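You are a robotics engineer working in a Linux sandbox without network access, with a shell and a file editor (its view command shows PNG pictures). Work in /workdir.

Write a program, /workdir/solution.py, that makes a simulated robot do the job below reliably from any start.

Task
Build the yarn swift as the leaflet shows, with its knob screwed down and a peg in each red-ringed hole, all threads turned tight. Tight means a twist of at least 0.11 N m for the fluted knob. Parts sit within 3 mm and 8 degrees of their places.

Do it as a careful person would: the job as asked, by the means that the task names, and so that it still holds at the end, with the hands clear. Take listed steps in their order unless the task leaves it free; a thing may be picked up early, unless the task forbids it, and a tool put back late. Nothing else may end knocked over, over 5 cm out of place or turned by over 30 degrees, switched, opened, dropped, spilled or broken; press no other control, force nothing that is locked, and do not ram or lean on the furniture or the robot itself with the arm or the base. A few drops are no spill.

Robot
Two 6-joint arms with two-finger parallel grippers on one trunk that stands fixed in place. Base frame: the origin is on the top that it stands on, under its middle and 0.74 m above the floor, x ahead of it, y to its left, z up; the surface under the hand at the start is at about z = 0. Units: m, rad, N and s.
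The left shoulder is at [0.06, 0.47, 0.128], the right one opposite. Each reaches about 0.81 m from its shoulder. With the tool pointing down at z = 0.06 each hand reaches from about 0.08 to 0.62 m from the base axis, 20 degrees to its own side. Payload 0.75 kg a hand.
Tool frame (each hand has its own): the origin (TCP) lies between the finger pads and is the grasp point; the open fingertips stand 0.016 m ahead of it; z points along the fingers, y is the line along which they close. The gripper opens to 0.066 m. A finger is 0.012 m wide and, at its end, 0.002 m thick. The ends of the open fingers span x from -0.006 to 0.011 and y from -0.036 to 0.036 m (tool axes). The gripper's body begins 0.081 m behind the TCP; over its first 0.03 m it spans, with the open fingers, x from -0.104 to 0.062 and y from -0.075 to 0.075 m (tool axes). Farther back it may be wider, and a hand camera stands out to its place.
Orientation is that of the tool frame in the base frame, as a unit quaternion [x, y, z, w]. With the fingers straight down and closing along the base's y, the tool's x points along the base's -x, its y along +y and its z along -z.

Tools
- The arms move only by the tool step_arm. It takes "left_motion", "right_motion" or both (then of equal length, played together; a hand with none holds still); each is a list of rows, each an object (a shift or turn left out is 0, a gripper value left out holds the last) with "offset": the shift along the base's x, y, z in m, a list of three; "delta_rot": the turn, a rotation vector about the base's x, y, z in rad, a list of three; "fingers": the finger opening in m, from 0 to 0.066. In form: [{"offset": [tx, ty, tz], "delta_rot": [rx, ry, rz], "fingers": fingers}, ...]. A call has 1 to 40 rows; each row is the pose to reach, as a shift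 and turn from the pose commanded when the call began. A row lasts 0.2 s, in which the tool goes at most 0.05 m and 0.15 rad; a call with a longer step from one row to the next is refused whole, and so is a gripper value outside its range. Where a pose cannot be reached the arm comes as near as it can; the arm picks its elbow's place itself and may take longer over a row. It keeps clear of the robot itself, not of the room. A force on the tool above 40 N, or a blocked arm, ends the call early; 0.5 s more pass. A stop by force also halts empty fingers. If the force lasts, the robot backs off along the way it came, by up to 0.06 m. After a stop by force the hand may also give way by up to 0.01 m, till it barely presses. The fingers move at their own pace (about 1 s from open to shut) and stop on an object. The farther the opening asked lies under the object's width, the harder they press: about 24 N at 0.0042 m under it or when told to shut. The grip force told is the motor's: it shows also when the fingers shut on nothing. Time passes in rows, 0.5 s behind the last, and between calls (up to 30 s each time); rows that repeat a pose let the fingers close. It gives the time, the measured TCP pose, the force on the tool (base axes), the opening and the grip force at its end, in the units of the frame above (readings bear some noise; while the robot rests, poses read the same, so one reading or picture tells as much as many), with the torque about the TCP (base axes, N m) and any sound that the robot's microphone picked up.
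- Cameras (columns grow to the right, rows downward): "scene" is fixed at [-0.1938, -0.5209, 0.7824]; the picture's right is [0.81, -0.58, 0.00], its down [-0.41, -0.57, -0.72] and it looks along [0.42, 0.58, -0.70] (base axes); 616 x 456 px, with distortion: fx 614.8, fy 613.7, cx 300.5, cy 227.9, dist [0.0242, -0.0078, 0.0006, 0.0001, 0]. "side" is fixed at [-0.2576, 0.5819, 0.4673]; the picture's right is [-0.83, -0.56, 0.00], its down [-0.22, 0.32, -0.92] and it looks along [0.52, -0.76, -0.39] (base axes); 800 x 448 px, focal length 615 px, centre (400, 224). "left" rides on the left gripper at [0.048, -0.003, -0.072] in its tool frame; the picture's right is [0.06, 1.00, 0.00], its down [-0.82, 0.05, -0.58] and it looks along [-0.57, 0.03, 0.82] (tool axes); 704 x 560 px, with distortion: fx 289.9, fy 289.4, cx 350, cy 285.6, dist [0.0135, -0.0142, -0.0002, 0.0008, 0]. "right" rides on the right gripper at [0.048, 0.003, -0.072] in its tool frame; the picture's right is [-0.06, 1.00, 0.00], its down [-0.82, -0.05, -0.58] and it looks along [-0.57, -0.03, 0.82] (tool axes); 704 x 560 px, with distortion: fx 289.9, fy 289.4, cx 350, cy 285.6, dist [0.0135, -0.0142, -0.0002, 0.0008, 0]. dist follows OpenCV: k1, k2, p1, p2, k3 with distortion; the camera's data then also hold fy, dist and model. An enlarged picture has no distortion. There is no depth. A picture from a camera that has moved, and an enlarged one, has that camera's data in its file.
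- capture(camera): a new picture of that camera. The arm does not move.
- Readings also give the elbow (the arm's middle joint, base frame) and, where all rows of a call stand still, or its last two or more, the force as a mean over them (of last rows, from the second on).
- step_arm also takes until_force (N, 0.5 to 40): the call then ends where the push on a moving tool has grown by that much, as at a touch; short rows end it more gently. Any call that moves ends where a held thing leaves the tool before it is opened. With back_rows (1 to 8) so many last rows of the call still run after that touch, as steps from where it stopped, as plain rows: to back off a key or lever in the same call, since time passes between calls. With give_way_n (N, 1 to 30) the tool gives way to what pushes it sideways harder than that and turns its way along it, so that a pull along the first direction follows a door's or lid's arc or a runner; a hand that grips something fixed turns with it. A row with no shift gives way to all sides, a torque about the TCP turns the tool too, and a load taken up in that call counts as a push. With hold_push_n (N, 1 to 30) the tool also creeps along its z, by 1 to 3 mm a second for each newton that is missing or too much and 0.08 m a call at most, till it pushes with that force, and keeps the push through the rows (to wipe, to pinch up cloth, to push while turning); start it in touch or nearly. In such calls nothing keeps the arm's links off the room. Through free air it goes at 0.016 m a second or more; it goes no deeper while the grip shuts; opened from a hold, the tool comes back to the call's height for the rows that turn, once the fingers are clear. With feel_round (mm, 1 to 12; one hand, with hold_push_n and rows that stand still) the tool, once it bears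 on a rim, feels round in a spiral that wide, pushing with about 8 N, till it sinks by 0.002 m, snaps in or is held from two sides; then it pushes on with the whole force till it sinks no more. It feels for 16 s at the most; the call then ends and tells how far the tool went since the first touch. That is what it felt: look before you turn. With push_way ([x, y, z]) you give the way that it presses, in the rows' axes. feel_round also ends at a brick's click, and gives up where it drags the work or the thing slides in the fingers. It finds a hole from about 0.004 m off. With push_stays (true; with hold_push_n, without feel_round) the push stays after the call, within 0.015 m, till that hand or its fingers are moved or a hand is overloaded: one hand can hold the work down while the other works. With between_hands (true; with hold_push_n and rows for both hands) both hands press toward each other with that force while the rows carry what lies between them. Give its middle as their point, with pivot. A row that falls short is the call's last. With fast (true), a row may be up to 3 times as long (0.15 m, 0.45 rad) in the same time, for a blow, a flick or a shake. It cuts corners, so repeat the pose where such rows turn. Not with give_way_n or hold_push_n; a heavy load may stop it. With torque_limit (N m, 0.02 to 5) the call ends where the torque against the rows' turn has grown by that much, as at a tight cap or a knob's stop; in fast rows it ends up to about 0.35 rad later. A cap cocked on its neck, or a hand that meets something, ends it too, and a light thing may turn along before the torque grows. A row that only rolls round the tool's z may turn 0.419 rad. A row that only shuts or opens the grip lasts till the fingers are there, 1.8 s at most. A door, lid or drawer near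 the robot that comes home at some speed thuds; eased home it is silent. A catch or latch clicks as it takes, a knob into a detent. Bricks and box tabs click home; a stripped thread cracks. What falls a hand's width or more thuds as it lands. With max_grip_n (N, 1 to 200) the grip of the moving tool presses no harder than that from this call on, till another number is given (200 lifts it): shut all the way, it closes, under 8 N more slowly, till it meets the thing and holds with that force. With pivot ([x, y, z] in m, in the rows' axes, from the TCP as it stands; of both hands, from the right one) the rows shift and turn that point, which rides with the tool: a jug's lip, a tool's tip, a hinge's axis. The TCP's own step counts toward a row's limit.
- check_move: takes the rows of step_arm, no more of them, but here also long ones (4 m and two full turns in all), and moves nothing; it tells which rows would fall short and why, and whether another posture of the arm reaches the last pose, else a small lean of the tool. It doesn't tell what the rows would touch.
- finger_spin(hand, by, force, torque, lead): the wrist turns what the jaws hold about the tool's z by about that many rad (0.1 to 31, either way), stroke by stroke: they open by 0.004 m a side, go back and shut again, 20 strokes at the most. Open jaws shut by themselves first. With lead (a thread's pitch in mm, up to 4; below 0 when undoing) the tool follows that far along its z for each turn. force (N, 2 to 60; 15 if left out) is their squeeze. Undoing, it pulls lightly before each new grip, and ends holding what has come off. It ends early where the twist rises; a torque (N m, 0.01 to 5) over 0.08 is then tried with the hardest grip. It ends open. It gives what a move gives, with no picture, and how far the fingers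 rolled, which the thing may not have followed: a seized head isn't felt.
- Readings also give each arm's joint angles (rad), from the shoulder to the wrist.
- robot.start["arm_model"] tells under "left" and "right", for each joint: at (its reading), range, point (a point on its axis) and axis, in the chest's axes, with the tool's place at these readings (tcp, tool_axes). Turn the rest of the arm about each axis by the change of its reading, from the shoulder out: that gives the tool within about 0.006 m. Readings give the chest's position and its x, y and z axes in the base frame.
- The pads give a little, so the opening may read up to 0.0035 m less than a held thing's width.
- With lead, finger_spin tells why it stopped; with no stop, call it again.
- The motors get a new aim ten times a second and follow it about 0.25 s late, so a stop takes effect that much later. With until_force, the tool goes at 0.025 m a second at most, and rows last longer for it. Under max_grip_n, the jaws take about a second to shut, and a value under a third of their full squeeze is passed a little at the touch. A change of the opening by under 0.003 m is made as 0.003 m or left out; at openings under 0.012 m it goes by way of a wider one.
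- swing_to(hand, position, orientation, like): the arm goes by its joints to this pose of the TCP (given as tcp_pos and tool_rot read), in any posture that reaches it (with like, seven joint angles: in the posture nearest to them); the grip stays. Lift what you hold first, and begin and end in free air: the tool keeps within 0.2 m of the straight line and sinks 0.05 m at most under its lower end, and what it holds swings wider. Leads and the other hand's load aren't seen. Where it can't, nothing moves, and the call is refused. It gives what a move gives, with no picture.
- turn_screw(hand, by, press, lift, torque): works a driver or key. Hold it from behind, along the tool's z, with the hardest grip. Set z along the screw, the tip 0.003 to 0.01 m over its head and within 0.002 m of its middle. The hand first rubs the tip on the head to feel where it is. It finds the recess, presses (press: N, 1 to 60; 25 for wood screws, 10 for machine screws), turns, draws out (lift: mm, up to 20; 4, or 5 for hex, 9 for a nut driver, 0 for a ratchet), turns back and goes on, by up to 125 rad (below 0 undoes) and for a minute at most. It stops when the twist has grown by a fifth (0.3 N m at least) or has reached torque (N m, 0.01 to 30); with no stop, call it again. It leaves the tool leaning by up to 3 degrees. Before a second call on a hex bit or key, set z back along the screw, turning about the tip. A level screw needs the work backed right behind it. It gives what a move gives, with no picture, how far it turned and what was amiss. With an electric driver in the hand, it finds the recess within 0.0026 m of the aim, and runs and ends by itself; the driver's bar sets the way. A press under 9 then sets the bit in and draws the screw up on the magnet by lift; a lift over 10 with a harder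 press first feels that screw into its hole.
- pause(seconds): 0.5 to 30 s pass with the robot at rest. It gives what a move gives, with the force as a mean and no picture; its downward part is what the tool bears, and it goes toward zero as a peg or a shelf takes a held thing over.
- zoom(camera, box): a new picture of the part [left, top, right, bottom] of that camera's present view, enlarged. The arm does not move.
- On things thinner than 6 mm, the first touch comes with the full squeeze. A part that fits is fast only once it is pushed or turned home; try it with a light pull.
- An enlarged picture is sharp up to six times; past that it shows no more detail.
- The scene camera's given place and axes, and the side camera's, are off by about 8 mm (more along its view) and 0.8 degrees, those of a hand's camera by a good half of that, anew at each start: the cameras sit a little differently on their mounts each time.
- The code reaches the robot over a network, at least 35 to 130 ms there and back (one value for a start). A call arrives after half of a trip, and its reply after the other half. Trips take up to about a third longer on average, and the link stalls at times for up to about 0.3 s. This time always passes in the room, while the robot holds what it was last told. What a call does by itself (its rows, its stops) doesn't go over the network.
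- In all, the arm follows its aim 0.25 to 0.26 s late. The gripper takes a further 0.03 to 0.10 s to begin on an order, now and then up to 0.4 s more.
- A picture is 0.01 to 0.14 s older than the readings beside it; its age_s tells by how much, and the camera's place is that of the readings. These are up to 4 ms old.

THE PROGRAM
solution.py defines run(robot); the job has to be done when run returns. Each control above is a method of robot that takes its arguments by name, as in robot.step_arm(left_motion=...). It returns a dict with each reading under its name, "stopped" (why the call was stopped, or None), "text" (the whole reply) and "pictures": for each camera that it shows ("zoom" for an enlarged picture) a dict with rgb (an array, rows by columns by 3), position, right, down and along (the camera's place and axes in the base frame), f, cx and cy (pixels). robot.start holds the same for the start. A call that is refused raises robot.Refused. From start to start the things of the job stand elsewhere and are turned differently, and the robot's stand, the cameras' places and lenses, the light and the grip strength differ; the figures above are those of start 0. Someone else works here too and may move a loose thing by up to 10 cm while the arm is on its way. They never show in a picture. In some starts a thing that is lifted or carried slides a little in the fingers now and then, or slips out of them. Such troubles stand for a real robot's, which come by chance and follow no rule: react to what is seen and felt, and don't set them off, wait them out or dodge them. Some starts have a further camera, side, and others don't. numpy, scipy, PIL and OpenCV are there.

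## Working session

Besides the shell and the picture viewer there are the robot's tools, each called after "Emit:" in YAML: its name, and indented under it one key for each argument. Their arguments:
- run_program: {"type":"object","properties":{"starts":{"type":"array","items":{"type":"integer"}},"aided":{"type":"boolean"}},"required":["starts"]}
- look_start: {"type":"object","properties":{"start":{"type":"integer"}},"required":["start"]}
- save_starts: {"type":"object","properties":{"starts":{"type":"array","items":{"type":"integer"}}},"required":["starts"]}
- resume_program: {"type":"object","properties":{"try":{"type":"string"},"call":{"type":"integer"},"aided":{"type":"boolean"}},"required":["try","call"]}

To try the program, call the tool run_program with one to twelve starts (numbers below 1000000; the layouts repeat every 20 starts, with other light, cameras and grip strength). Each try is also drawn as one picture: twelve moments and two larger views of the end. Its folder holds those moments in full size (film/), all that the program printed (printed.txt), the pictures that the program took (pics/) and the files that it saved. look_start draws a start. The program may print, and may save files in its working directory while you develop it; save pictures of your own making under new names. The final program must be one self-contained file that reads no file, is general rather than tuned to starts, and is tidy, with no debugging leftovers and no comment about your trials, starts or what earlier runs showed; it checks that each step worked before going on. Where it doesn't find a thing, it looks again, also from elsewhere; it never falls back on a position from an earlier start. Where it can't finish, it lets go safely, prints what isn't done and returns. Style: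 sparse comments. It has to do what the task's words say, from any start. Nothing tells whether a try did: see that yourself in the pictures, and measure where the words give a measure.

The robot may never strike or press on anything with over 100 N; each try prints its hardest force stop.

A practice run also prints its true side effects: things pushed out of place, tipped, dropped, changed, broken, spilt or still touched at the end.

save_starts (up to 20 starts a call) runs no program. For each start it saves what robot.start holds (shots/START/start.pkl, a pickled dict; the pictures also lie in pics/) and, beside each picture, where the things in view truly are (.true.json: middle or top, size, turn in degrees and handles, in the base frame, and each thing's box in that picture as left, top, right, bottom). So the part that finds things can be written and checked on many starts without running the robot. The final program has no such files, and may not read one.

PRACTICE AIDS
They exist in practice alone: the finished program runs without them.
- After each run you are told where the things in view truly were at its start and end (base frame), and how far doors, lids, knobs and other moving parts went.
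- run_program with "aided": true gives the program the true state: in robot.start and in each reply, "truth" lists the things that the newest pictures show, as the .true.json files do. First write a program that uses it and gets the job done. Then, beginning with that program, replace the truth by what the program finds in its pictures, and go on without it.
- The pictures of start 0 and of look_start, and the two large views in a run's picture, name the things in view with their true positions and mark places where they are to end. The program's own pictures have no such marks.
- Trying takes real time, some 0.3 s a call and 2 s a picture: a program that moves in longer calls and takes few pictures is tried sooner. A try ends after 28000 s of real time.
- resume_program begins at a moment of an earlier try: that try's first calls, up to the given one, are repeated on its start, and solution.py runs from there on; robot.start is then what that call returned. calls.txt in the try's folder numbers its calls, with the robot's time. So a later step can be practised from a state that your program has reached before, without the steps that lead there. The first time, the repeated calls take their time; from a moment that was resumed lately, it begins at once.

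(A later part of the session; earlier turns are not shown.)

```bash
cd /workdir; cat src/a_geom.py src/b_shape.py src/c_parts.py
```

```text
import math
from collections import namedtuple
from contextlib import contextmanager
from itertools import permutations, product

import cv2
import numpy as np
from scipy import ndimage
from scipy.optimize import linprog
from scipy.spatial import ConvexHull
from scipy.spatial.transform import Rotation

MM = 1e-3
DEG = math.pi / 180
EX, EY, EZ = np.eye(3)


# ---------------------------------------------------------------- geometry

def norm(v):
    return float(np.linalg.norm(v))


def unit(v):
    v = np.asarray(v, float)
    return v / max(norm(v), 1e-12)


def wrap(angle, period=2 * math.pi):
    return (angle + period / 2) % period - period / 2


def heading(angle):
    return np.array([math.cos(angle), math.sin(angle), 0.0])


def rot(w):
    return cv2.Rodrigues(np.array(w, float))[0]


def rotvec(R):
    w = 0.5 * np.array([R[2, 1] - R[1, 2], R[0, 2] - R[2, 0], R[1, 0] - R[0, 1]])
    s, c = norm(w), 0.5 * (R[0, 0] + R[1, 1] + R[2, 2] - 1)
    if c < -0.9:
        return Rotation.from_matrix(R).as_rotvec()
    return w * (math.atan2(s, c) / s if s > 1e-12 else 1.0)


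def rot_between(a, b):
    axis = np.cross(a, b)
    return rot(unit(axis) * math.atan2(norm(axis), np.dot(a, b)))


def pose(p=(0, 0, 0), R=None):
    T = np.eye(4)
    T[:3, 3] = p
    if R is not None:
        T[:3, :3] = R
    return T


def flat_pose(p, yaw=0.0):
    return pose(p, rot(EZ * yaw))


def inv(T):
    return np.linalg.inv(T)


def apply(T, P):
    return np.asarray(P, float) @ T[:3, :3].T + T[:3, 3]


def moved(T, d):
    """T shifted by d[:3] and turned by d[3:] about its own origin, in the outer axes."""
    return pose(T[:3, 3] + d[:3], rot(d[3:]) @ T[:3, :3])


def shifted(T, d):
    return pose(T[:3, 3] + d, T[:3, :3])


def gap(A, B):
    """The d with moved(B, d) == A."""
    return np.r_[A[:3, 3] - B[:3, 3], rotvec(A[:3, :3] @ B[:3, :3].T)]


def yaw_of(T):
    return math.atan2(T[1, 0], T[0, 0])


def tilt_of(T):
    return math.acos(np.clip(T[2, 2], -1, 1))


def turn_about(axis, a, b):
    """The angle that turns a toward b about the axis."""
    return math.atan2(np.linalg.det([axis, a, b]), a @ b - (a @ axis) * (b @ axis))


class Chain:
    """Kinematics of one arm: shoulder yaw and pitch, elbow, and a wrist whose three axes meet."""
    JOINTS = [0, 1, 3, 4, 5, 6]

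    def __init__(self, model, chest):
        pick = lambda key: np.array(model[key], float)[self.JOINTS]
        self.q0, self.limits = pick('at'), pick('range')
        self.points = pick('point') + chest
        self.axes = np.array([unit(a) for a in pick('axis')])
        u, _, vt = np.linalg.svd(np.array(model['tool_axes'], float).T)
        self.tool = pose(np.array(model['tcp']) + chest, u @ vt)
        self.sense = np.sign(self.axes[5] @ self.tool[:3, 2])
        self.shoulder, elbow, wrist = self.points[[1, 2, 4]]
        self.wrist = apply(inv(self.tool), wrist)
        self.lengths = norm(elbow - self.shoulder), norm(wrist - elbow)
        self.straight = self.q0[2] - turn_about(self.axes[2], elbow - self.shoulder, wrist - elbow)

    def frames(self, q):
        R, p = np.eye(3), np.zeros(3)
        points, axes = np.empty((6, 3)), np.empty((6, 3))
        for i in range(6):
            points[i], axes[i] = R @ self.points[i] + p, R @ self.axes[i]
            R = R @ rot(self.axes[i] * (q[i] - self.q0[i]))
            p = points[i] - R @ self.points[i]
        return pose(p, R) @ self.tool, points, axes

    def forward(self, q):
        return self.frames(q)[0]

    def jacobian(self, q):
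        T, points, axes = self.frames(q)
        return T, np.vstack([np.cross(axes, T[:3, 3] - points).T, axes.T])

    def stretch(self, T):
        return norm(apply(T, self.wrist) - self.shoulder)

    def inverse(self, goal):
        """Joint angles for this pose with the elbow up, or None."""
        a, b = self.lengths
        reach = apply(goal, self.wrist) - self.shoulder
        cosine = (reach @ reach - a * a - b * b) / (2 * a * b)
        if abs(cosine) > 0.999:
            return None
        q = self.q0.copy()
        q[2] = self.straight + math.acos(cosine)
        q[0] += turn_about(self.axes[0], self.points[4] - self.shoulder, reach)
        _, points, axes = self.frames(q)
        q[1] += turn_about(axes[1], points[4] - self.shoulder, reach)
        for joint, column in ((3, 2), (4, 2), (5, 0)):
            T, _, axes = self.frames(q)
            q[joint] = wrap(q[joint] + turn_about(axes[joint], T[:3, column], goal[:3, column]))
        return self.polish(goal, q)

    def polish(self, goal, q):
        T, J = self.jacobian(q)
        return q + np.linalg.solve(J.T @ J + 1e-6 * np.eye(6), J.T @ gap(goal, T))
from a_geom import *


# ---------------------------------------------------------------- shapes

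class Shape:
    """Convex solids, which hide things, and the edges that show in a picture. Built in mm."""

    def __init__(self):
        self.solids, self.lines, self.circles, self.walls = [], [], [], []

    def box(self, low, high, edges=True):
        low, high = np.array(low) * MM, np.array(high) * MM
        self.solids.append(np.vstack([np.c_[np.eye(3), high], np.c_[-np.eye(3), -low]]))
        if edges:
            self.outline([(x, y, high[2] / MM) for x, y in self.corners(low / MM, high / MM)])
            self.outline([(x, y, low[2] / MM) for x, y in self.corners(low / MM, high / MM)])
            for x, y in self.corners(low / MM, high / MM):
                self.line((x, y, low[2] / MM), (x, y, high[2] / MM))
        return self

    def hull(self, points):
        planes = ConvexHull(np.array(points) * MM).equations * [1, 1, 1, -1]
        self.solids.append(np.unique(planes.round(7), axis=0))
        return self

    @staticmethod
    def corners(low, high):
        return [(low[0], low[1]), (high[0], low[1]), (high[0], high[1]), (low[0], high[1])]

    def line(self, a, b, density=1.0):
        self.lines.append((np.array(a) * MM, np.array(b) * MM, density))
        return self

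    def outline(self, points, density=1.0):
        for a, b in zip(points, points[1:] + points[:1]):
            self.line(a, b, density)
        return self

    def circle(self, centre, radius, density=1.0):
        self.circles.append((np.array(centre) * MM, radius * MM, density))
        return self

    def lathe(self, profile, density=1.0):
        """A turned body about z; the profile lists (radius, height) upward."""
        angle = np.arange(14) * 2 * math.pi / 14
        for (r0, z0), (r1, z1) in zip(profile, profile[1:]):
            if z1 > z0:
                nr, nz = unit([z1 - z0, r0 - r1])
                self.walls.append((r0 * MM, z0 * MM, r1 * MM, z1 * MM, nr, nz, density))
                reach = (nr * r0 * math.cos(math.pi / 14) + nz * z0) * MM
                sides = np.c_[nr * np.cos(angle), nr * np.sin(angle), [nz] * 14, [reach] * 14]
                self.solids.append(np.vstack([sides, [0, 0, 1, z1 * MM], [0, 0, -1, -z0 * MM]]))
        return self

    def edges(self, eye, spacing):
        """Points on the edges as seen from the eye, their tangents and the numbers of their curves."""
        lines = list(self.lines)
        for r0, z0, r1, z1, nr, nz, density in self.walls:
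            c = (nr * r0 + nz * (z0 - eye[2])) / (nr * math.hypot(eye[0], eye[1]) + 1e-9)
            for side in (-1, 1):
                out = heading(math.atan2(eye[1], eye[0]) + side * math.acos(np.clip(c, -1, 1)))
                lines.append((r0 * out + z0 * EZ, r1 * out + z1 * EZ, density * (abs(c) < 0.95)))
        points, tangents, curves = [], [], []
        for k, (a, b, density) in enumerate(lines):
            n = int(norm(b - a) * density / spacing + 0.5)
            points.append(a + np.outer((np.arange(n) + 0.5) / max(n, 1), b - a))
            tangents.append(np.tile(unit(b - a), (n, 1)))
            curves.append(np.full(n, k))
        for k, (centre, radius, density) in enumerate(self.circles):
            n = max(8, int(2 * math.pi * radius * density / spacing))
            t = (np.arange(n) + 0.5) * 2 * math.pi / n
            points.append(centre + radius * np.c_[np.cos(t), np.sin(t), 0 * t])
            tangents.append(np.c_[-np.sin(t), np.cos(t), 0 * t])
            curves.append(np.full(n, len(lines) + k))
        return np.vstack(points), np.vstack(tangents), np.concatenate(curves)

    def hides(self, points, eye, margin=-0.15 * MM):
        hidden = np.zeros(len(points), bool)
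        for planes in self.solids:
            room = planes[:, 3] + margin - points @ planes[:, :3].T
            rate = (eye - points) @ planes[:, :3].T
            t = room / np.where(np.abs(rate) < 1e-12, 1e-12, rate)
            enter = np.where(rate <= -1e-12, t, 0).max(1)
            leave = np.where(rate > -1e-12, t, 1).min(1)
            hidden |= np.maximum(enter, 0) < np.minimum(leave, 1)
        return hidden

    def top(self, T, points):
        """Standing at T, how high it reaches over each of these places; 0 beside it."""
        highest = np.zeros(len(points))
        for planes in self.solids:
            normals = planes[:, :3] @ T[:3, :3].T
            rate = np.where(np.abs(normals[:, 2]) < 1e-9, 1e-9, normals[:, 2])
            z = (planes[:, 3] + normals @ T[:3, 3] - points[:, :2] @ normals[:, :2].T) / rate
            high, low = np.where(rate > 0, z, np.inf).min(1), np.where(rate < 0, z, -np.inf).max(1)
            highest = np.maximum(highest, np.where(high > low, high, 0))
        return highest

    def distance(self, points):
        """A lower bound on each point's distance from the solids."""
        return np.min([(points @ s[:, :3].T - s[:, 3]).max(1) for s in self.solids], axis=0)


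class Picture:
    def __init__(self, data):
        self.rgb = np.ascontiguousarray(data['rgb'][:, :, :3])
        self.height, self.width = self.rgb.shape[:2]
        self.f = np.array([data['f'], data.get('fy', data['f'])])
        self.centre = np.array([data['cx'], data['cy']]) - 0.5
        self.dist = np.array(data['dist'], float) if data.get('dist') is not None else np.zeros(5)
        u, _, vt = np.linalg.svd(np.array([data['right'], data['down'], data['along']], float).T)
        self.given = pose(data['position'], u @ vt)
        self.pose = self.given
        self.cache = {}

    def pixels(self, P):
        """Where points given in the camera's frame show; far outside for those out of view."""
        z = np.maximum(P[..., 2], 1e-4)
        x, y = P[..., 0] / z, P[..., 1] / z
        r2 = np.minimum(x * x + y * y, 3.0)
        k1, k2, p1, p2, k3 = self.dist
        k = 1 + r2 * (k1 + r2 * (k2 + r2 * k3))
        xc, yc = np.clip(x, -2, 2), np.clip(y, -2, 2)
        u = x * k + 2 * p1 * xc * yc + p2 * (r2 + 2 * xc * xc)
        v = y * k + p1 * (r2 + 2 * yc * yc) + 2 * p2 * xc * yc
        return np.stack([u, v], -1) * self.f + self.centre

    def project(self, P):
        return self.pixels(apply(inv(self.pose), P))

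    def inside(self, uv, border=3):
        return ((uv[..., 0] > border) & (uv[..., 0] < self.width - 1 - border) &
                (uv[..., 1] > border) & (uv[..., 1] < self.height - 1 - border))

    def smooth(self, sigma):
        if sigma not in self.cache:
            self.cache[sigma] = cv2.GaussianBlur(self.rgb.astype(np.float32), (0, 0), sigma)
        return self.cache[sigma]

    def sample(self, uv, sigma=0.8):
        uv = uv.astype(np.float32)
        return cv2.remap(self.smooth(sigma), uv[..., 0], uv[..., 1], cv2.INTER_LINEAR,
                         borderMode=cv2.BORDER_REPLICATE)

    def find_edges(self, uv, normal, step):
        """Along each normal: the offset of the likeliest edge in pixels, its strength, and whether glare may hide it."""
        along = np.c_[-normal[:, 1], normal[:, 0]]
        s = np.arange(-9, 10) * step * 0.6
        grid = (uv[:, None, None] + s[None, :, None, None] * normal[:, None, None] +
                (np.array([-1.2, 0, 1.2]) * step)[None, None, :, None] * along[:, None, None])
        colour = self.sample(grid.reshape(len(uv), -1, 2), 0.7 * step).reshape(len(uv), -1, 3, 3).mean(2)
        level = colour.mean((1, 2))[:, None] + 30
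        change = colour[:, 2:] - colour[:, :-2]
        grey = change.mean(2, keepdims=True)
        g = np.linalg.norm(grey + 2.0 * (change - grey), axis=2) / level
        a, b, c = g[:, :-2], g[:, 1:-1], g[:, 2:]
        offset = s[2:-2] + 0.3 * step * (a - c) / np.minimum(a - 2 * b + c, -1e-9) * ((b > a) & (b >= c))
        strength = np.where((b > a) & (b >= c), b / (b + 0.08), 0)
        best = np.argmax(strength * np.exp(-0.5 * (offset / (2.5 * step)) ** 2), axis=1)
        rows = np.arange(len(uv))
        return offset[rows, best], strength[rows, best], colour[:, 5:-5].max(2).min(1) > 240

    def edge_maps(self, blur):
        """At half size."""
        if 'edges' not in self.cache:
            self.cache['edges'] = edge_channels(cv2.resize(self.smooth(0.8), None, fx=0.5, fy=0.5, interpolation=cv2.INTER_AREA))
        if ('edges', blur) not in self.cache:
            self.cache['edges', blur] = soften(self.cache['edges'], blur)
        return self.cache['edges', blur]


def edge_channels(image):
    """For eight directions: how strong an edge of that direction is at each pixel."""
    grey = image.mean(2, keepdims=True)
    image = grey + 2.0 * (image - grey)
    gx, gy = (cv2.Sobel(image, -1, *d, scale=0.25) for d in ((1, 0), (0, 1)))
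    xx, yy, xy = (gx * gx).sum(2), (gy * gy).sum(2), (gx * gy).sum(2)
    size = np.sqrt(xx + yy) / (cv2.blur(grey, (7, 7)) + 30)
    size = size ** 2 / (size ** 2 + 0.2 ** 2)
    double = np.arctan2(2 * xy, xx - yy)
    return [size * np.maximum(np.cos(double - k * math.pi / 4), 0) ** 3 for k in range(8)]


def soften(channels, blur):
    reach = np.ones((2 * int(blur / 4) + 1,) * 2, np.uint8)
    maps = [cv2.GaussianBlur(cv2.dilate(m.astype(np.float32), reach), (0, 0), 0.3 + blur / 4) for m in channels]
    maps = np.array([m - 0.6 * cv2.blur(m, (int(11 + 3 * blur),) * 2) for m in maps])
    maps[:, [0, -1]] = maps[:, :, [0, -1]] = 0.05
    return maps


def direction_of(du, dv):
    return np.round(np.arctan2(dv, du) * 8 / math.pi).astype(int) % 8
from b_shape import *

# ---------------------------------------------------------------- the kit (origins at the middle of the underside)

FELT_Z = 9 * MM
HUB_TOP, SPINDLE_TOP = 34 * MM, 70 * MM
WASHER_HEIGHT, BAR_HEIGHT, KNOB_HEIGHT, STUB, PEG_HEIGHT = 8 * MM, 16 * MM, 21 * MM, 14 * MM, 104 * MM
RING_AT, OTHER_HOLES = 125 * MM, (95 * MM, 155 * MM)
BAR_SEAT = HUB_TOP + WASHER_HEIGHT
KNOB_SEAT = BAR_SEAT + BAR_HEIGHT
BOARD_REACH = np.array([165, 260]) * MM
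HOLDERS = np.array([(x, y, 11) for y in (230, -230) for x in (-55, 35)]) * MM


def base_shape():
    shape = Shape().lathe([(70, 0), (70, 18), (64, 24), (22, 24), (17, 34)])
    shape.lathe([(4, 34), (4, 69), (3, 70)], 2)
    for r, z, density in ((70, 10, 0.5), (70, 18, 1), (64, 24, 1), (22, 24, 1), (17, 34, 1), (3, 70, 2)):
        shape.circle((0, 0, z), r, density)
    return shape


def washer_shape():
    shape = Shape().lathe([(15, 0), (15, 8)])
    return shape.circle((0, 0, 8), 15).circle((0, 0, 0), 15, 0.5).circle((0, 0, 8), 4.5, 2)


def bar_shape(notch_up):
    notch, top = 13.6, 15.8
    plain, cut = (0.2, top) if notch_up else (top, 0.2)
    shape = Shape().box((-175, -13, 0.2), (-notch, 13, top), False).box((notch, -13, 0.2), (175, 13, top), False)
    shape.box((-20, -13, min(plain, 8)), (20, 13, max(plain, 8)), False)
    side = [(-175, plain), (175, plain), (175, cut), (notch, cut), (notch, 8), (-notch, 8), (-notch, cut), (-175, cut)]
    for (x0, z0), (x1, z1) in zip(side, side[1:] + side[:1]):
        for y in (-13, 13):
            shape.line((x0, y, z0), (x1, y, z1), 0.5 if abs(x1 - x0) > 50 else 1.5)
        shape.line((x0, -13, z0), (x0, 13, z0), 1.5)
    shape.circle((0, 0, 8 if notch_up else top), 4.6, 2)
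    for end in (-1, 1):
        for x, z, r in ((95, top, 4.9), (155, top, 4.9), (125, 16.3, 10.4), (125, 16.3, 5.75)):
            shape.circle((end * x, 0, z), r, 1.5)
    return shape


def knob_shape():
    shape = Shape().lathe([(12, 0), (17, 4), (17, 14)], 0.5).lathe([(16.5, 14), (16.5, 16.6), (14.9, 19.2)], 0.5)
    return shape.circle((0, 0, 19.2), 14.9, 1.2).circle((0, 0, 16.6), 16.5).circle((0, 0, 4), 17, 0.8)


def peg_shape():
    shape = Shape().lathe([(4.3, 0), (4.3, 14)])
    shape.lathe([(9.5, 14), (9.5, 17.3), (7, 21.5), (7, 89), (9, 94), (9, 99), (5, 104)])
    for z, r, density in ((104, 5, 1), (99, 9, 0.5), (94, 9, 0.5), (17.3, 9.5, 0.7), (14, 9.5, 0.7)):
        shape.circle((0, 0, z), r, density)
    return shape


def board_shape():
    shape = Shape().box((-165, -260, 0), (165, 260, 8), False)
    shape.outline([(x, y, 8.7) for x, y in Shape.corners((-161, -256), (161, 256))], 0.5)
    for x, y, _ in HOLDERS / MM:
        shape.box((x - 14.9, y - 14.9, 9), (x + 14.9, y + 14.9, 24.9))
    return shape


def fingers_shape(opening):
    """In the tool's frame."""
    shape = Shape()
    for side in (-1, 1):
        at = lambda x, y, z: (x + 3, side * (y + opening / 2 / MM - 0.15), z)
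        shape.line(at(5.1, 0, 16), at(-5.1, 0, 16), 3)
        shape.line(at(5.1, 1.1, 16), at(13.2, 19.4, -24)).line(at(-5.1, 0, 16), at(-19.4, 4.1, -24))
        shape.hull([at(*p) for p in ((5.1, 0, 16), (-5.1, 0, 16), (5.1, 1.1, 16), (-5.1, 1.1, 16), (13.2, 19.4, -24),
                                     (13.2, 4.1, -24), (-19.4, 4.1, -24), (-19.4, 19.4, -24))])
        shape.hull([at(x, y, z) for x, z in ((9, -24), (-20, -24), (20, -40), (-28, -42), (24, -56), (-24, -75))
                    for y in (4, 30)])
    return shape


BASE, WASHER, KNOB, PEG, BOARD = base_shape(), washer_shape(), knob_shape(), peg_shape(), board_shape()
BROWN, PALE = bar_shape(True), bar_shape(False)
```

```bash
cd /workdir; cat src/d_fit.py src/e_hand.py
```

```text
from c_parts import *


# ---------------------------------------------------------------- fitting shapes to pictures

def spread(shift, turn, axes=None, lever=(0, 0, 0)):
    """How far a pose may be off: mm and degrees along the given axes, turning about origin + lever."""
    R = np.eye(3) if axes is None else axes[:3, :3]
    S = np.zeros((6, 6))
    S[:3, :3] = R * (np.ones(3) * shift * MM)
    S[3:, 3:] = R * (np.ones(3) * turn * DEG)
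    S[:3, 3:] = np.cross(lever, S[3:, 3:].T).T
    return S


class Item:
    """A shape in a fit. One that rides is fixed to the camera; one that is unseen only hides others."""

    def __init__(self, shape, T, loose=None, rides=False, unseen=False, parent=None):
        self.shape, self.T, self.rides, self.unseen, self.parent = shape, T, rides, unseen, parent
        self.loose = np.zeros((6, 6)) if loose is None else loose
        self.support, self.shown, self.off = 0.0, 0, np.zeros(6)

    @property
    def lineage(self):
        return [self] + (self.parent.lineage if self.parent else [])

    @property
    def found(self):
        return self.support > 0.45 and self.shown > 25

    @property
    def missing(self):
        return self.support < 0.3 and self.shown > 40


class Fit:
    """Moves one camera and some items, each within its spread, onto the edges in that camera's pictures."""

    def __init__(self, pictures, items, camera_loose=None):
        self.pictures, self.items = pictures, items
        self.camera = pictures[0].pose
        self.camera_loose = np.zeros((6, 6)) if camera_loose is None else camera_loose
        self.state = np.zeros(6 + 6 * len(items))
        self.rng = np.random.default_rng(0)
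        self.covariance = np.eye(len(self.state))

    def visible(self, picture, item, spacing):
        eye = apply(inv(item.T), self.camera[:3, 3])
        points, tangents, _ = item.shape.edges(eye, spacing * max(norm(eye), 0.08) / picture.f[0])
        points, tangents = apply(item.T, points), tangents @ item.T[:3, :3].T
        keep = picture.inside(picture.project(points))
        for other in self.items:
            if keep.any():
                back = inv(other.T)
                keep[keep] = ~other.shape.hides(apply(back, points[keep]), apply(back, self.camera[:3, 3]),
                                                -0.15 * MM if other is item else 0.3 * MM)
        return points[keep], tangents[keep]

    def samples(self, picture, spacing, chosen=None):
        """Pixels, normals, groups (two an item: edges across and along it) and derivatives by the state."""
        picture.pose = self.camera
        parts = []
        for k, item in enumerate(self.items):
            if item.unseen or (chosen is not None and item not in chosen):
                continue
            P, tangents = self.visible(picture, item, spacing)
            local = apply(inv(self.camera), P)
            by_point = np.zeros((len(P), 2, 3))
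            by_point[:, [0, 1], [0, 1]] = 1
            by_point[:, :, 2] = -local[:, :2] / local[:, 2:]
            by_point = (by_point * picture.f[:, None] / local[:, 2, None, None]) @ self.camera[:3, :3].T
            about = lambda T: np.concatenate([by_point, np.cross((P - T[:3, 3])[:, None], by_point)], axis=2)
            J = np.zeros((len(P), 2, len(self.state)))
            for mover in item.lineage:
                i = 6 + 6 * self.items.index(mover)
                J[:, :, i:i + 6] = about(mover.T) @ mover.loose
            if not item.rides:
                J[:, :, :6] = -about(self.camera) @ self.camera_loose
            t = np.einsum('nij,nj->ni', by_point, tangents)
            normal = np.c_[-t[:, 1], t[:, 0]] / (np.linalg.norm(t, axis=1)[:, None] + 1e-9)
            parts.append((picture.pixels(local), normal, 2 * k + (np.abs(tangents @ item.T[:3, 0]) > 0.8), J))
        return [np.concatenate(column) for column in zip(*parts)]

    def advance(self, d):
        self.state += d
        camera = moved(self.camera, self.camera_loose @ d[:6])
        own = {item: moved(item.T, item.loose @ d[6 + 6 * k:12 + 6 * k]) @ inv(item.T)
               for k, item in enumerate(self.items)}
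        for k, item in enumerate(self.items):
            for mover in item.lineage:
                item.T = own[mover] @ item.T
            if item.rides:
                item.T = camera @ inv(self.camera) @ item.T
            item.off = self.state[6 + 6 * k:12 + 6 * k]
        self.camera = camera
        for picture in self.pictures:
            picture.pose = camera

    def search(self, item=None, by=None, rounds=2):
        """Coarse search over one item's spread, or the camera's, judged by the edges of the items in by."""
        by = by or ([item] if item else [i for i in self.items if not i.rides])
        first = 6 + 6 * self.items.index(item) if item else 0
        span = slice(first, first + 6)
        picture, limit = self.pictures[0], 60.0
        for _ in range(rounds):
            uv, normal, _, J = self.samples(picture, 5, by)
            if len(uv) < 10:
                return self
            pick = self.rng.permutation(len(uv))[:260]
            uv, normal, J = uv[pick], normal[pick], J[pick][:, :, span]
            way = direction_of(*normal.T)
            stiffness = np.einsum('nia,nib->ab', J, J) / len(uv)
            reach = min(limit, math.sqrt(np.linalg.eigvalsh(stiffness)[-1]) + 1e-3)
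            best, scale = np.zeros((1, 6)), (1e3 if limit == 60.0 else reach)
            for blur in [b for b in (16, 8, 4, 2) if b <= max(reach / 2, 2)] + [1]:
                root = np.linalg.cholesky(np.linalg.inv(np.eye(6) / 1.4 + stiffness / scale ** 2))
                count = 5000 if len(best) == 1 else 2000
                tries = np.vstack([best, best[np.arange(count) % len(best)] + self.rng.normal(size=(count, 6)) @ root.T])
                maps = picture.edge_maps(blur)
                u, v = (np.clip((uv[:, i] + 0.5 + tries @ J[:, i].T) / 2, 0, maps.shape[2 - i] - 1).astype(np.int32)
                        for i in (0, 1))
                score = maps[way, v, u].mean(1) - 0.002 * ((tries + self.state[span]) ** 2).sum(1)
                best, scale = tries[np.argsort(-score)[:40]], 0.7 * blur
            d = np.zeros(len(self.state))
            d[span] = best[0]
            self.advance(d)
            limit = 8.0
        return self

    def refine(self, steps=(2.5, 1.6, 1, 1)):
        for step in steps:
            rows = []
            for picture in self.pictures:
                uv, normal, group, J = self.samples(picture, 5)
                if len(uv):
                    rows.append((*picture.find_edges(uv, normal, step), group, np.einsum('ni,nia->na', normal, J)))
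            if not rows:
                return self
            offset, strength, glare, group, J = (np.concatenate(column) for column in zip(*rows))
            d = np.zeros(len(self.state))
            for _ in range(6):
                weight = strength ** 2 / (1 + ((offset - J @ d) / (0.9 * step)) ** 2) ** 2 / step ** 2
                information = J.T @ (J * weight[:, None]) + np.eye(len(d))
                d = np.linalg.solve(information, J.T @ (weight * offset) - self.state)
            self.advance(d)
        self.covariance = np.linalg.inv(information)
        good = (strength > 0.4) & (np.abs(offset - J @ d) < 1.2 * step)
        counts = np.where(glare & ~good, 0.3, 1.0)
        for k, item in enumerate(self.items):
            parts = [group == 2 * k, group == 2 * k + 1, group // 2 == k]
            if not item.unseen:
                item.shown = int(parts[2].sum())
                item.support = min((good[part].sum() / counts[part].sum() for part in parts
                                    if part.sum() >= min(20, item.shown) > 0), default=0.0)
        return self

    def camera_covariance(self):
        return self.camera_loose @ self.covariance[:6, :6] @ self.camera_loose.T
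from d_fit import *

# ---------------------------------------------------------------- one arm

DOWN = np.diag([-1.0, 1.0, -1.0])
OPEN = 66 * MM
TIP = np.array([3, 0, 16]) * MM


class Trouble(Exception):
    """A step went wrong and has to be taken up again."""


def between(A, B, s, yaw=None):
    """The pose a share s of the way from A to B, turning by yaw about the vertical."""
    turn = B[:3, :3] @ A[:3, :3].T
    if yaw is None:
        yaw = math.atan2(turn[1, 0] - turn[0, 1], turn[0, 0] + turn[1, 1])
    lean = rotvec(rot(-EZ * yaw) @ turn)
    return pose(A[:3, 3] + s * (B[:3, 3] - A[:3, 3]), rot(EZ * yaw * s) @ rot(lean * s) @ A[:3, :3])


def sweep(A, B, pace=25 * MM, yaw=None):
    """Poses from A to B, one for each row, easing in and out."""
    turn = 2 * norm(gap(between(A, B, 0.5, yaw), A)[3:])
    rows = int(1.3 * max(norm(B[:3, 3] - A[:3, 3]) / pace, turn / 0.1)) + 2
    shares = np.arange(1, rows + 1) / rows
    return [between(A, B, s - 0.3 * math.sin(2 * math.pi * s) / (2 * math.pi), yaw) for s in shares]


class Hand:
    """Poses are true poses of the tool: the readings, corrected by what the hand's camera has shown."""
    FRICTION = np.array([5.3, 8.5, 9.1, 2.4, 2.5, 6.5]) * 1e-3
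    SAG = np.array([0, 34, 35, 50, 30, 0]) * 1e-3
    DOUBT = np.r_[[0.03] * 6, 0.018, 0.018, 0.003, 0.004, 0.004, 0.02]

    def __init__(self, robot, name):
        self.robot, self.name, self.side = robot, name, 1 if name == 'left' else -1
        self.chain = Chain(robot.start['arm_model'][name], np.array(robot.start['chest position']))
        self.offsets, self.covariance = np.zeros(12), np.diag(self.DOUBT ** 2)
        self.sightings, self.rest, self.rest_at = [], np.zeros(6), np.zeros(6)
        self.held, self.grip, self.was_stopped = None, None, True
        self.read(robot.start)
        self.command, self.drag, self.trim = self.reading, np.zeros(6), np.zeros(6)
        self.aim = self.q
        picture = Picture(robot.start['pictures'][name])
        picture.pose = inv(self.reading) @ picture.given
        fingers = Item(fingers_shape(self.width), np.eye(4))
        self.mount = Fit([picture], [fingers], spread(4, 0.35)).search().refine().camera

    def read(self, reply):
        own = lambda key: reply[f'{self.name}_{key}']
        self.reading = pose(own('tcp_pos'), Rotation.from_quat(own('tool_rot')).as_matrix())
        self.q = self.chain.polish(self.reading, np.array(own('joint angles'))[Chain.JOINTS])
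        self.width, self.twist = own('gripper_width'), own('torque')[2]
        return reply

    @property
    def pose(self):
        return self.true(self.q)

    def modelled(self, q):
        """The pose by the joint offsets and the stand's offset, and its derivative by these."""
        T, J = self.chain.jacobian(q + self.offsets[:6])
        T = pose(self.offsets[6:9], rot(self.offsets[9:])) @ T
        by_stand = np.eye(6)
        by_stand[:3, 3:] = np.cross(np.eye(3), T[:3, 3]).T
        return T, np.c_[J, by_stand]

    def nearby(self, q):
        return self.rest * math.exp(-0.5 * norm((q - self.rest_at) / [0.3, 0.4, 0.5, 1, 1, 2]) ** 2)

    def true(self, q):
        return moved(self.modelled(q)[0], self.nearby(q))

    def solve(self, T):
        """The joint readings at which the tool truly has this pose, or None."""
        stand = inv(pose(self.offsets[6:9], rot(self.offsets[9:])))
        q = self.chain.inverse(stand @ T)
        if q is None:
            return None
        q = self.chain.polish(stand @ moved(T, -self.nearby(q - self.offsets[:6])), q) - self.offsets[:6]
        low, high = self.chain.limits.T
        if q[2] < self.chain.straight + 0.14 or np.any(q < low + 0.05) or np.any(q > high - 0.05):
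            return None
        return q

    def learn(self, T, covariance):
        """Takes in that the tool was seen at T."""
        self.sightings = self.sightings[-24:] + [(self.q, T, covariance)]
        self.refit()

    def refit(self):
        for _ in range(2):
            information = np.diag(self.DOUBT ** -2.0)
            pull = -information @ self.offsets
            for q, seen, unsure in self.sightings:
                model, H = self.modelled(q)
                weight = np.linalg.inv(unsure + H[:, :6] @ H[:, :6].T * 0.004 ** 2 + np.diag([1e-6] * 3 + [1e-5] * 3))
                information += H.T @ weight @ H
                pull += H.T @ weight @ gap(seen, model)
            self.covariance = np.linalg.inv(information)
            self.offsets = self.offsets + self.covariance @ pull
        for q, seen, _ in self.sightings[-1:]:
            self.rest, self.rest_at = gap(seen, self.modelled(q)[0]), q

    def camera_spread(self):
        T, H = self.modelled(self.q)
        tool = H @ self.covariance @ H.T + np.diag([2 * MM] * 3 + [0.4 * DEG] * 3) ** 2
        lever = np.eye(6)
        lever[:3, 3:] = np.cross(np.eye(3), T[:3, :3] @ self.mount[:3, 3]).T
        return lever @ np.linalg.cholesky(tool)

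    def picture(self):
        picture = Picture(self.robot.capture(camera=self.name)['pictures'][self.name])
        picture.pose = self.pose @ self.mount
        return picture

    def fingers(self):
        return Item(fingers_shape(self.width), self.pose, rides=True, unseen=True)

    def sag(self, q):
        T, points, axes = self.chain.frames(q)
        return self.SAG * np.cross(axes, np.array([points[4]] * 3 + [T[:3, 3]] * 3) - points)[:, 2]

    def lead(self, q):
        """The pose to command so that the soft joints come to q."""
        self.drag = np.clip(self.drag + (q - self.aim) / 0.002, -1, 1)
        self.aim = q
        return self.chain.forward(q + self.sag(q) + self.FRICTION * self.drag + self.trim)

    def play(self, commands, **options):
        fingers = {'fingers': options.pop('fingers')} if 'fingers' in options else {}
        for first in range(0, len(commands), 40):
            part = commands[first:first + 40]
            rows = [{'offset': d[:3].tolist(), 'delta_rot': d[3:].tolist(), **fingers}
                    for d in (gap(T, self.command) for T in part)]
            reply = self.read(self.robot.step_arm(**{self.name + '_motion': rows}, **options))
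            if reply['stopped']:
                self.aim, self.drag, self.trim = self.q, np.zeros(6), np.zeros(6)
                self.command, self.was_stopped = self.lead(self.q), True
                raise Trouble(reply['stopped'])
            self.command = part[-1]

    def follow(self, poses, **options):
        joints = [self.solve(T) for T in poses]
        if any(q is None for q in joints):
            raise Trouble('out of reach')
        self.play([self.lead(q) for q in joints + joints[-1:]], **options)

    @property
    def aimed(self):
        return self.true(self.aim)

    def go(self, T, pace=20 * MM, **options):
        self.follow(sweep(self.aimed, T, pace), **options)

    def swing(self, T):
        """Goes to a pose in the readings' terms; the command is then known exactly."""
        q = self.chain.inverse(T)
        self.read(self.robot.swing_to(hand=self.name, position=T[:3, 3].tolist(), like=np.insert(q, 2, 0).tolist(),
                                      orientation=Rotation.from_matrix(T[:3, :3]).as_quat().tolist()))
        self.command, self.aim, self.drag, self.trim = T, self.q, np.zeros(6), np.zeros(6)
        self.was_stopped = False

    @property
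    def rolled(self):
        return self.aim[5] * self.chain.sense

    @property
    def grips(self):
        return abs(self.width - self.held.width + 1.5 * MM) < 4 * MM

    def roll(self, angle, drop=0.0, step=0.13, **options):
        """Turns the wrist clockwise, as seen from behind, while the tool sinks by drop."""
        start, d = self.aim, np.linalg.solve(self.chain.jacobian(self.aim)[1], np.r_[0, 0, -drop, 0, 0, 0])
        d[5], rows = angle * self.chain.sense, int(abs(angle) / step) + 1
        self.play([self.lead(start + d * min(k / rows, 1)) for k in range(1, rows + 2)], **options)

    def set_fingers(self, opening, **options):
        self.play([self.command] * 2, fingers=opening, **options)
```

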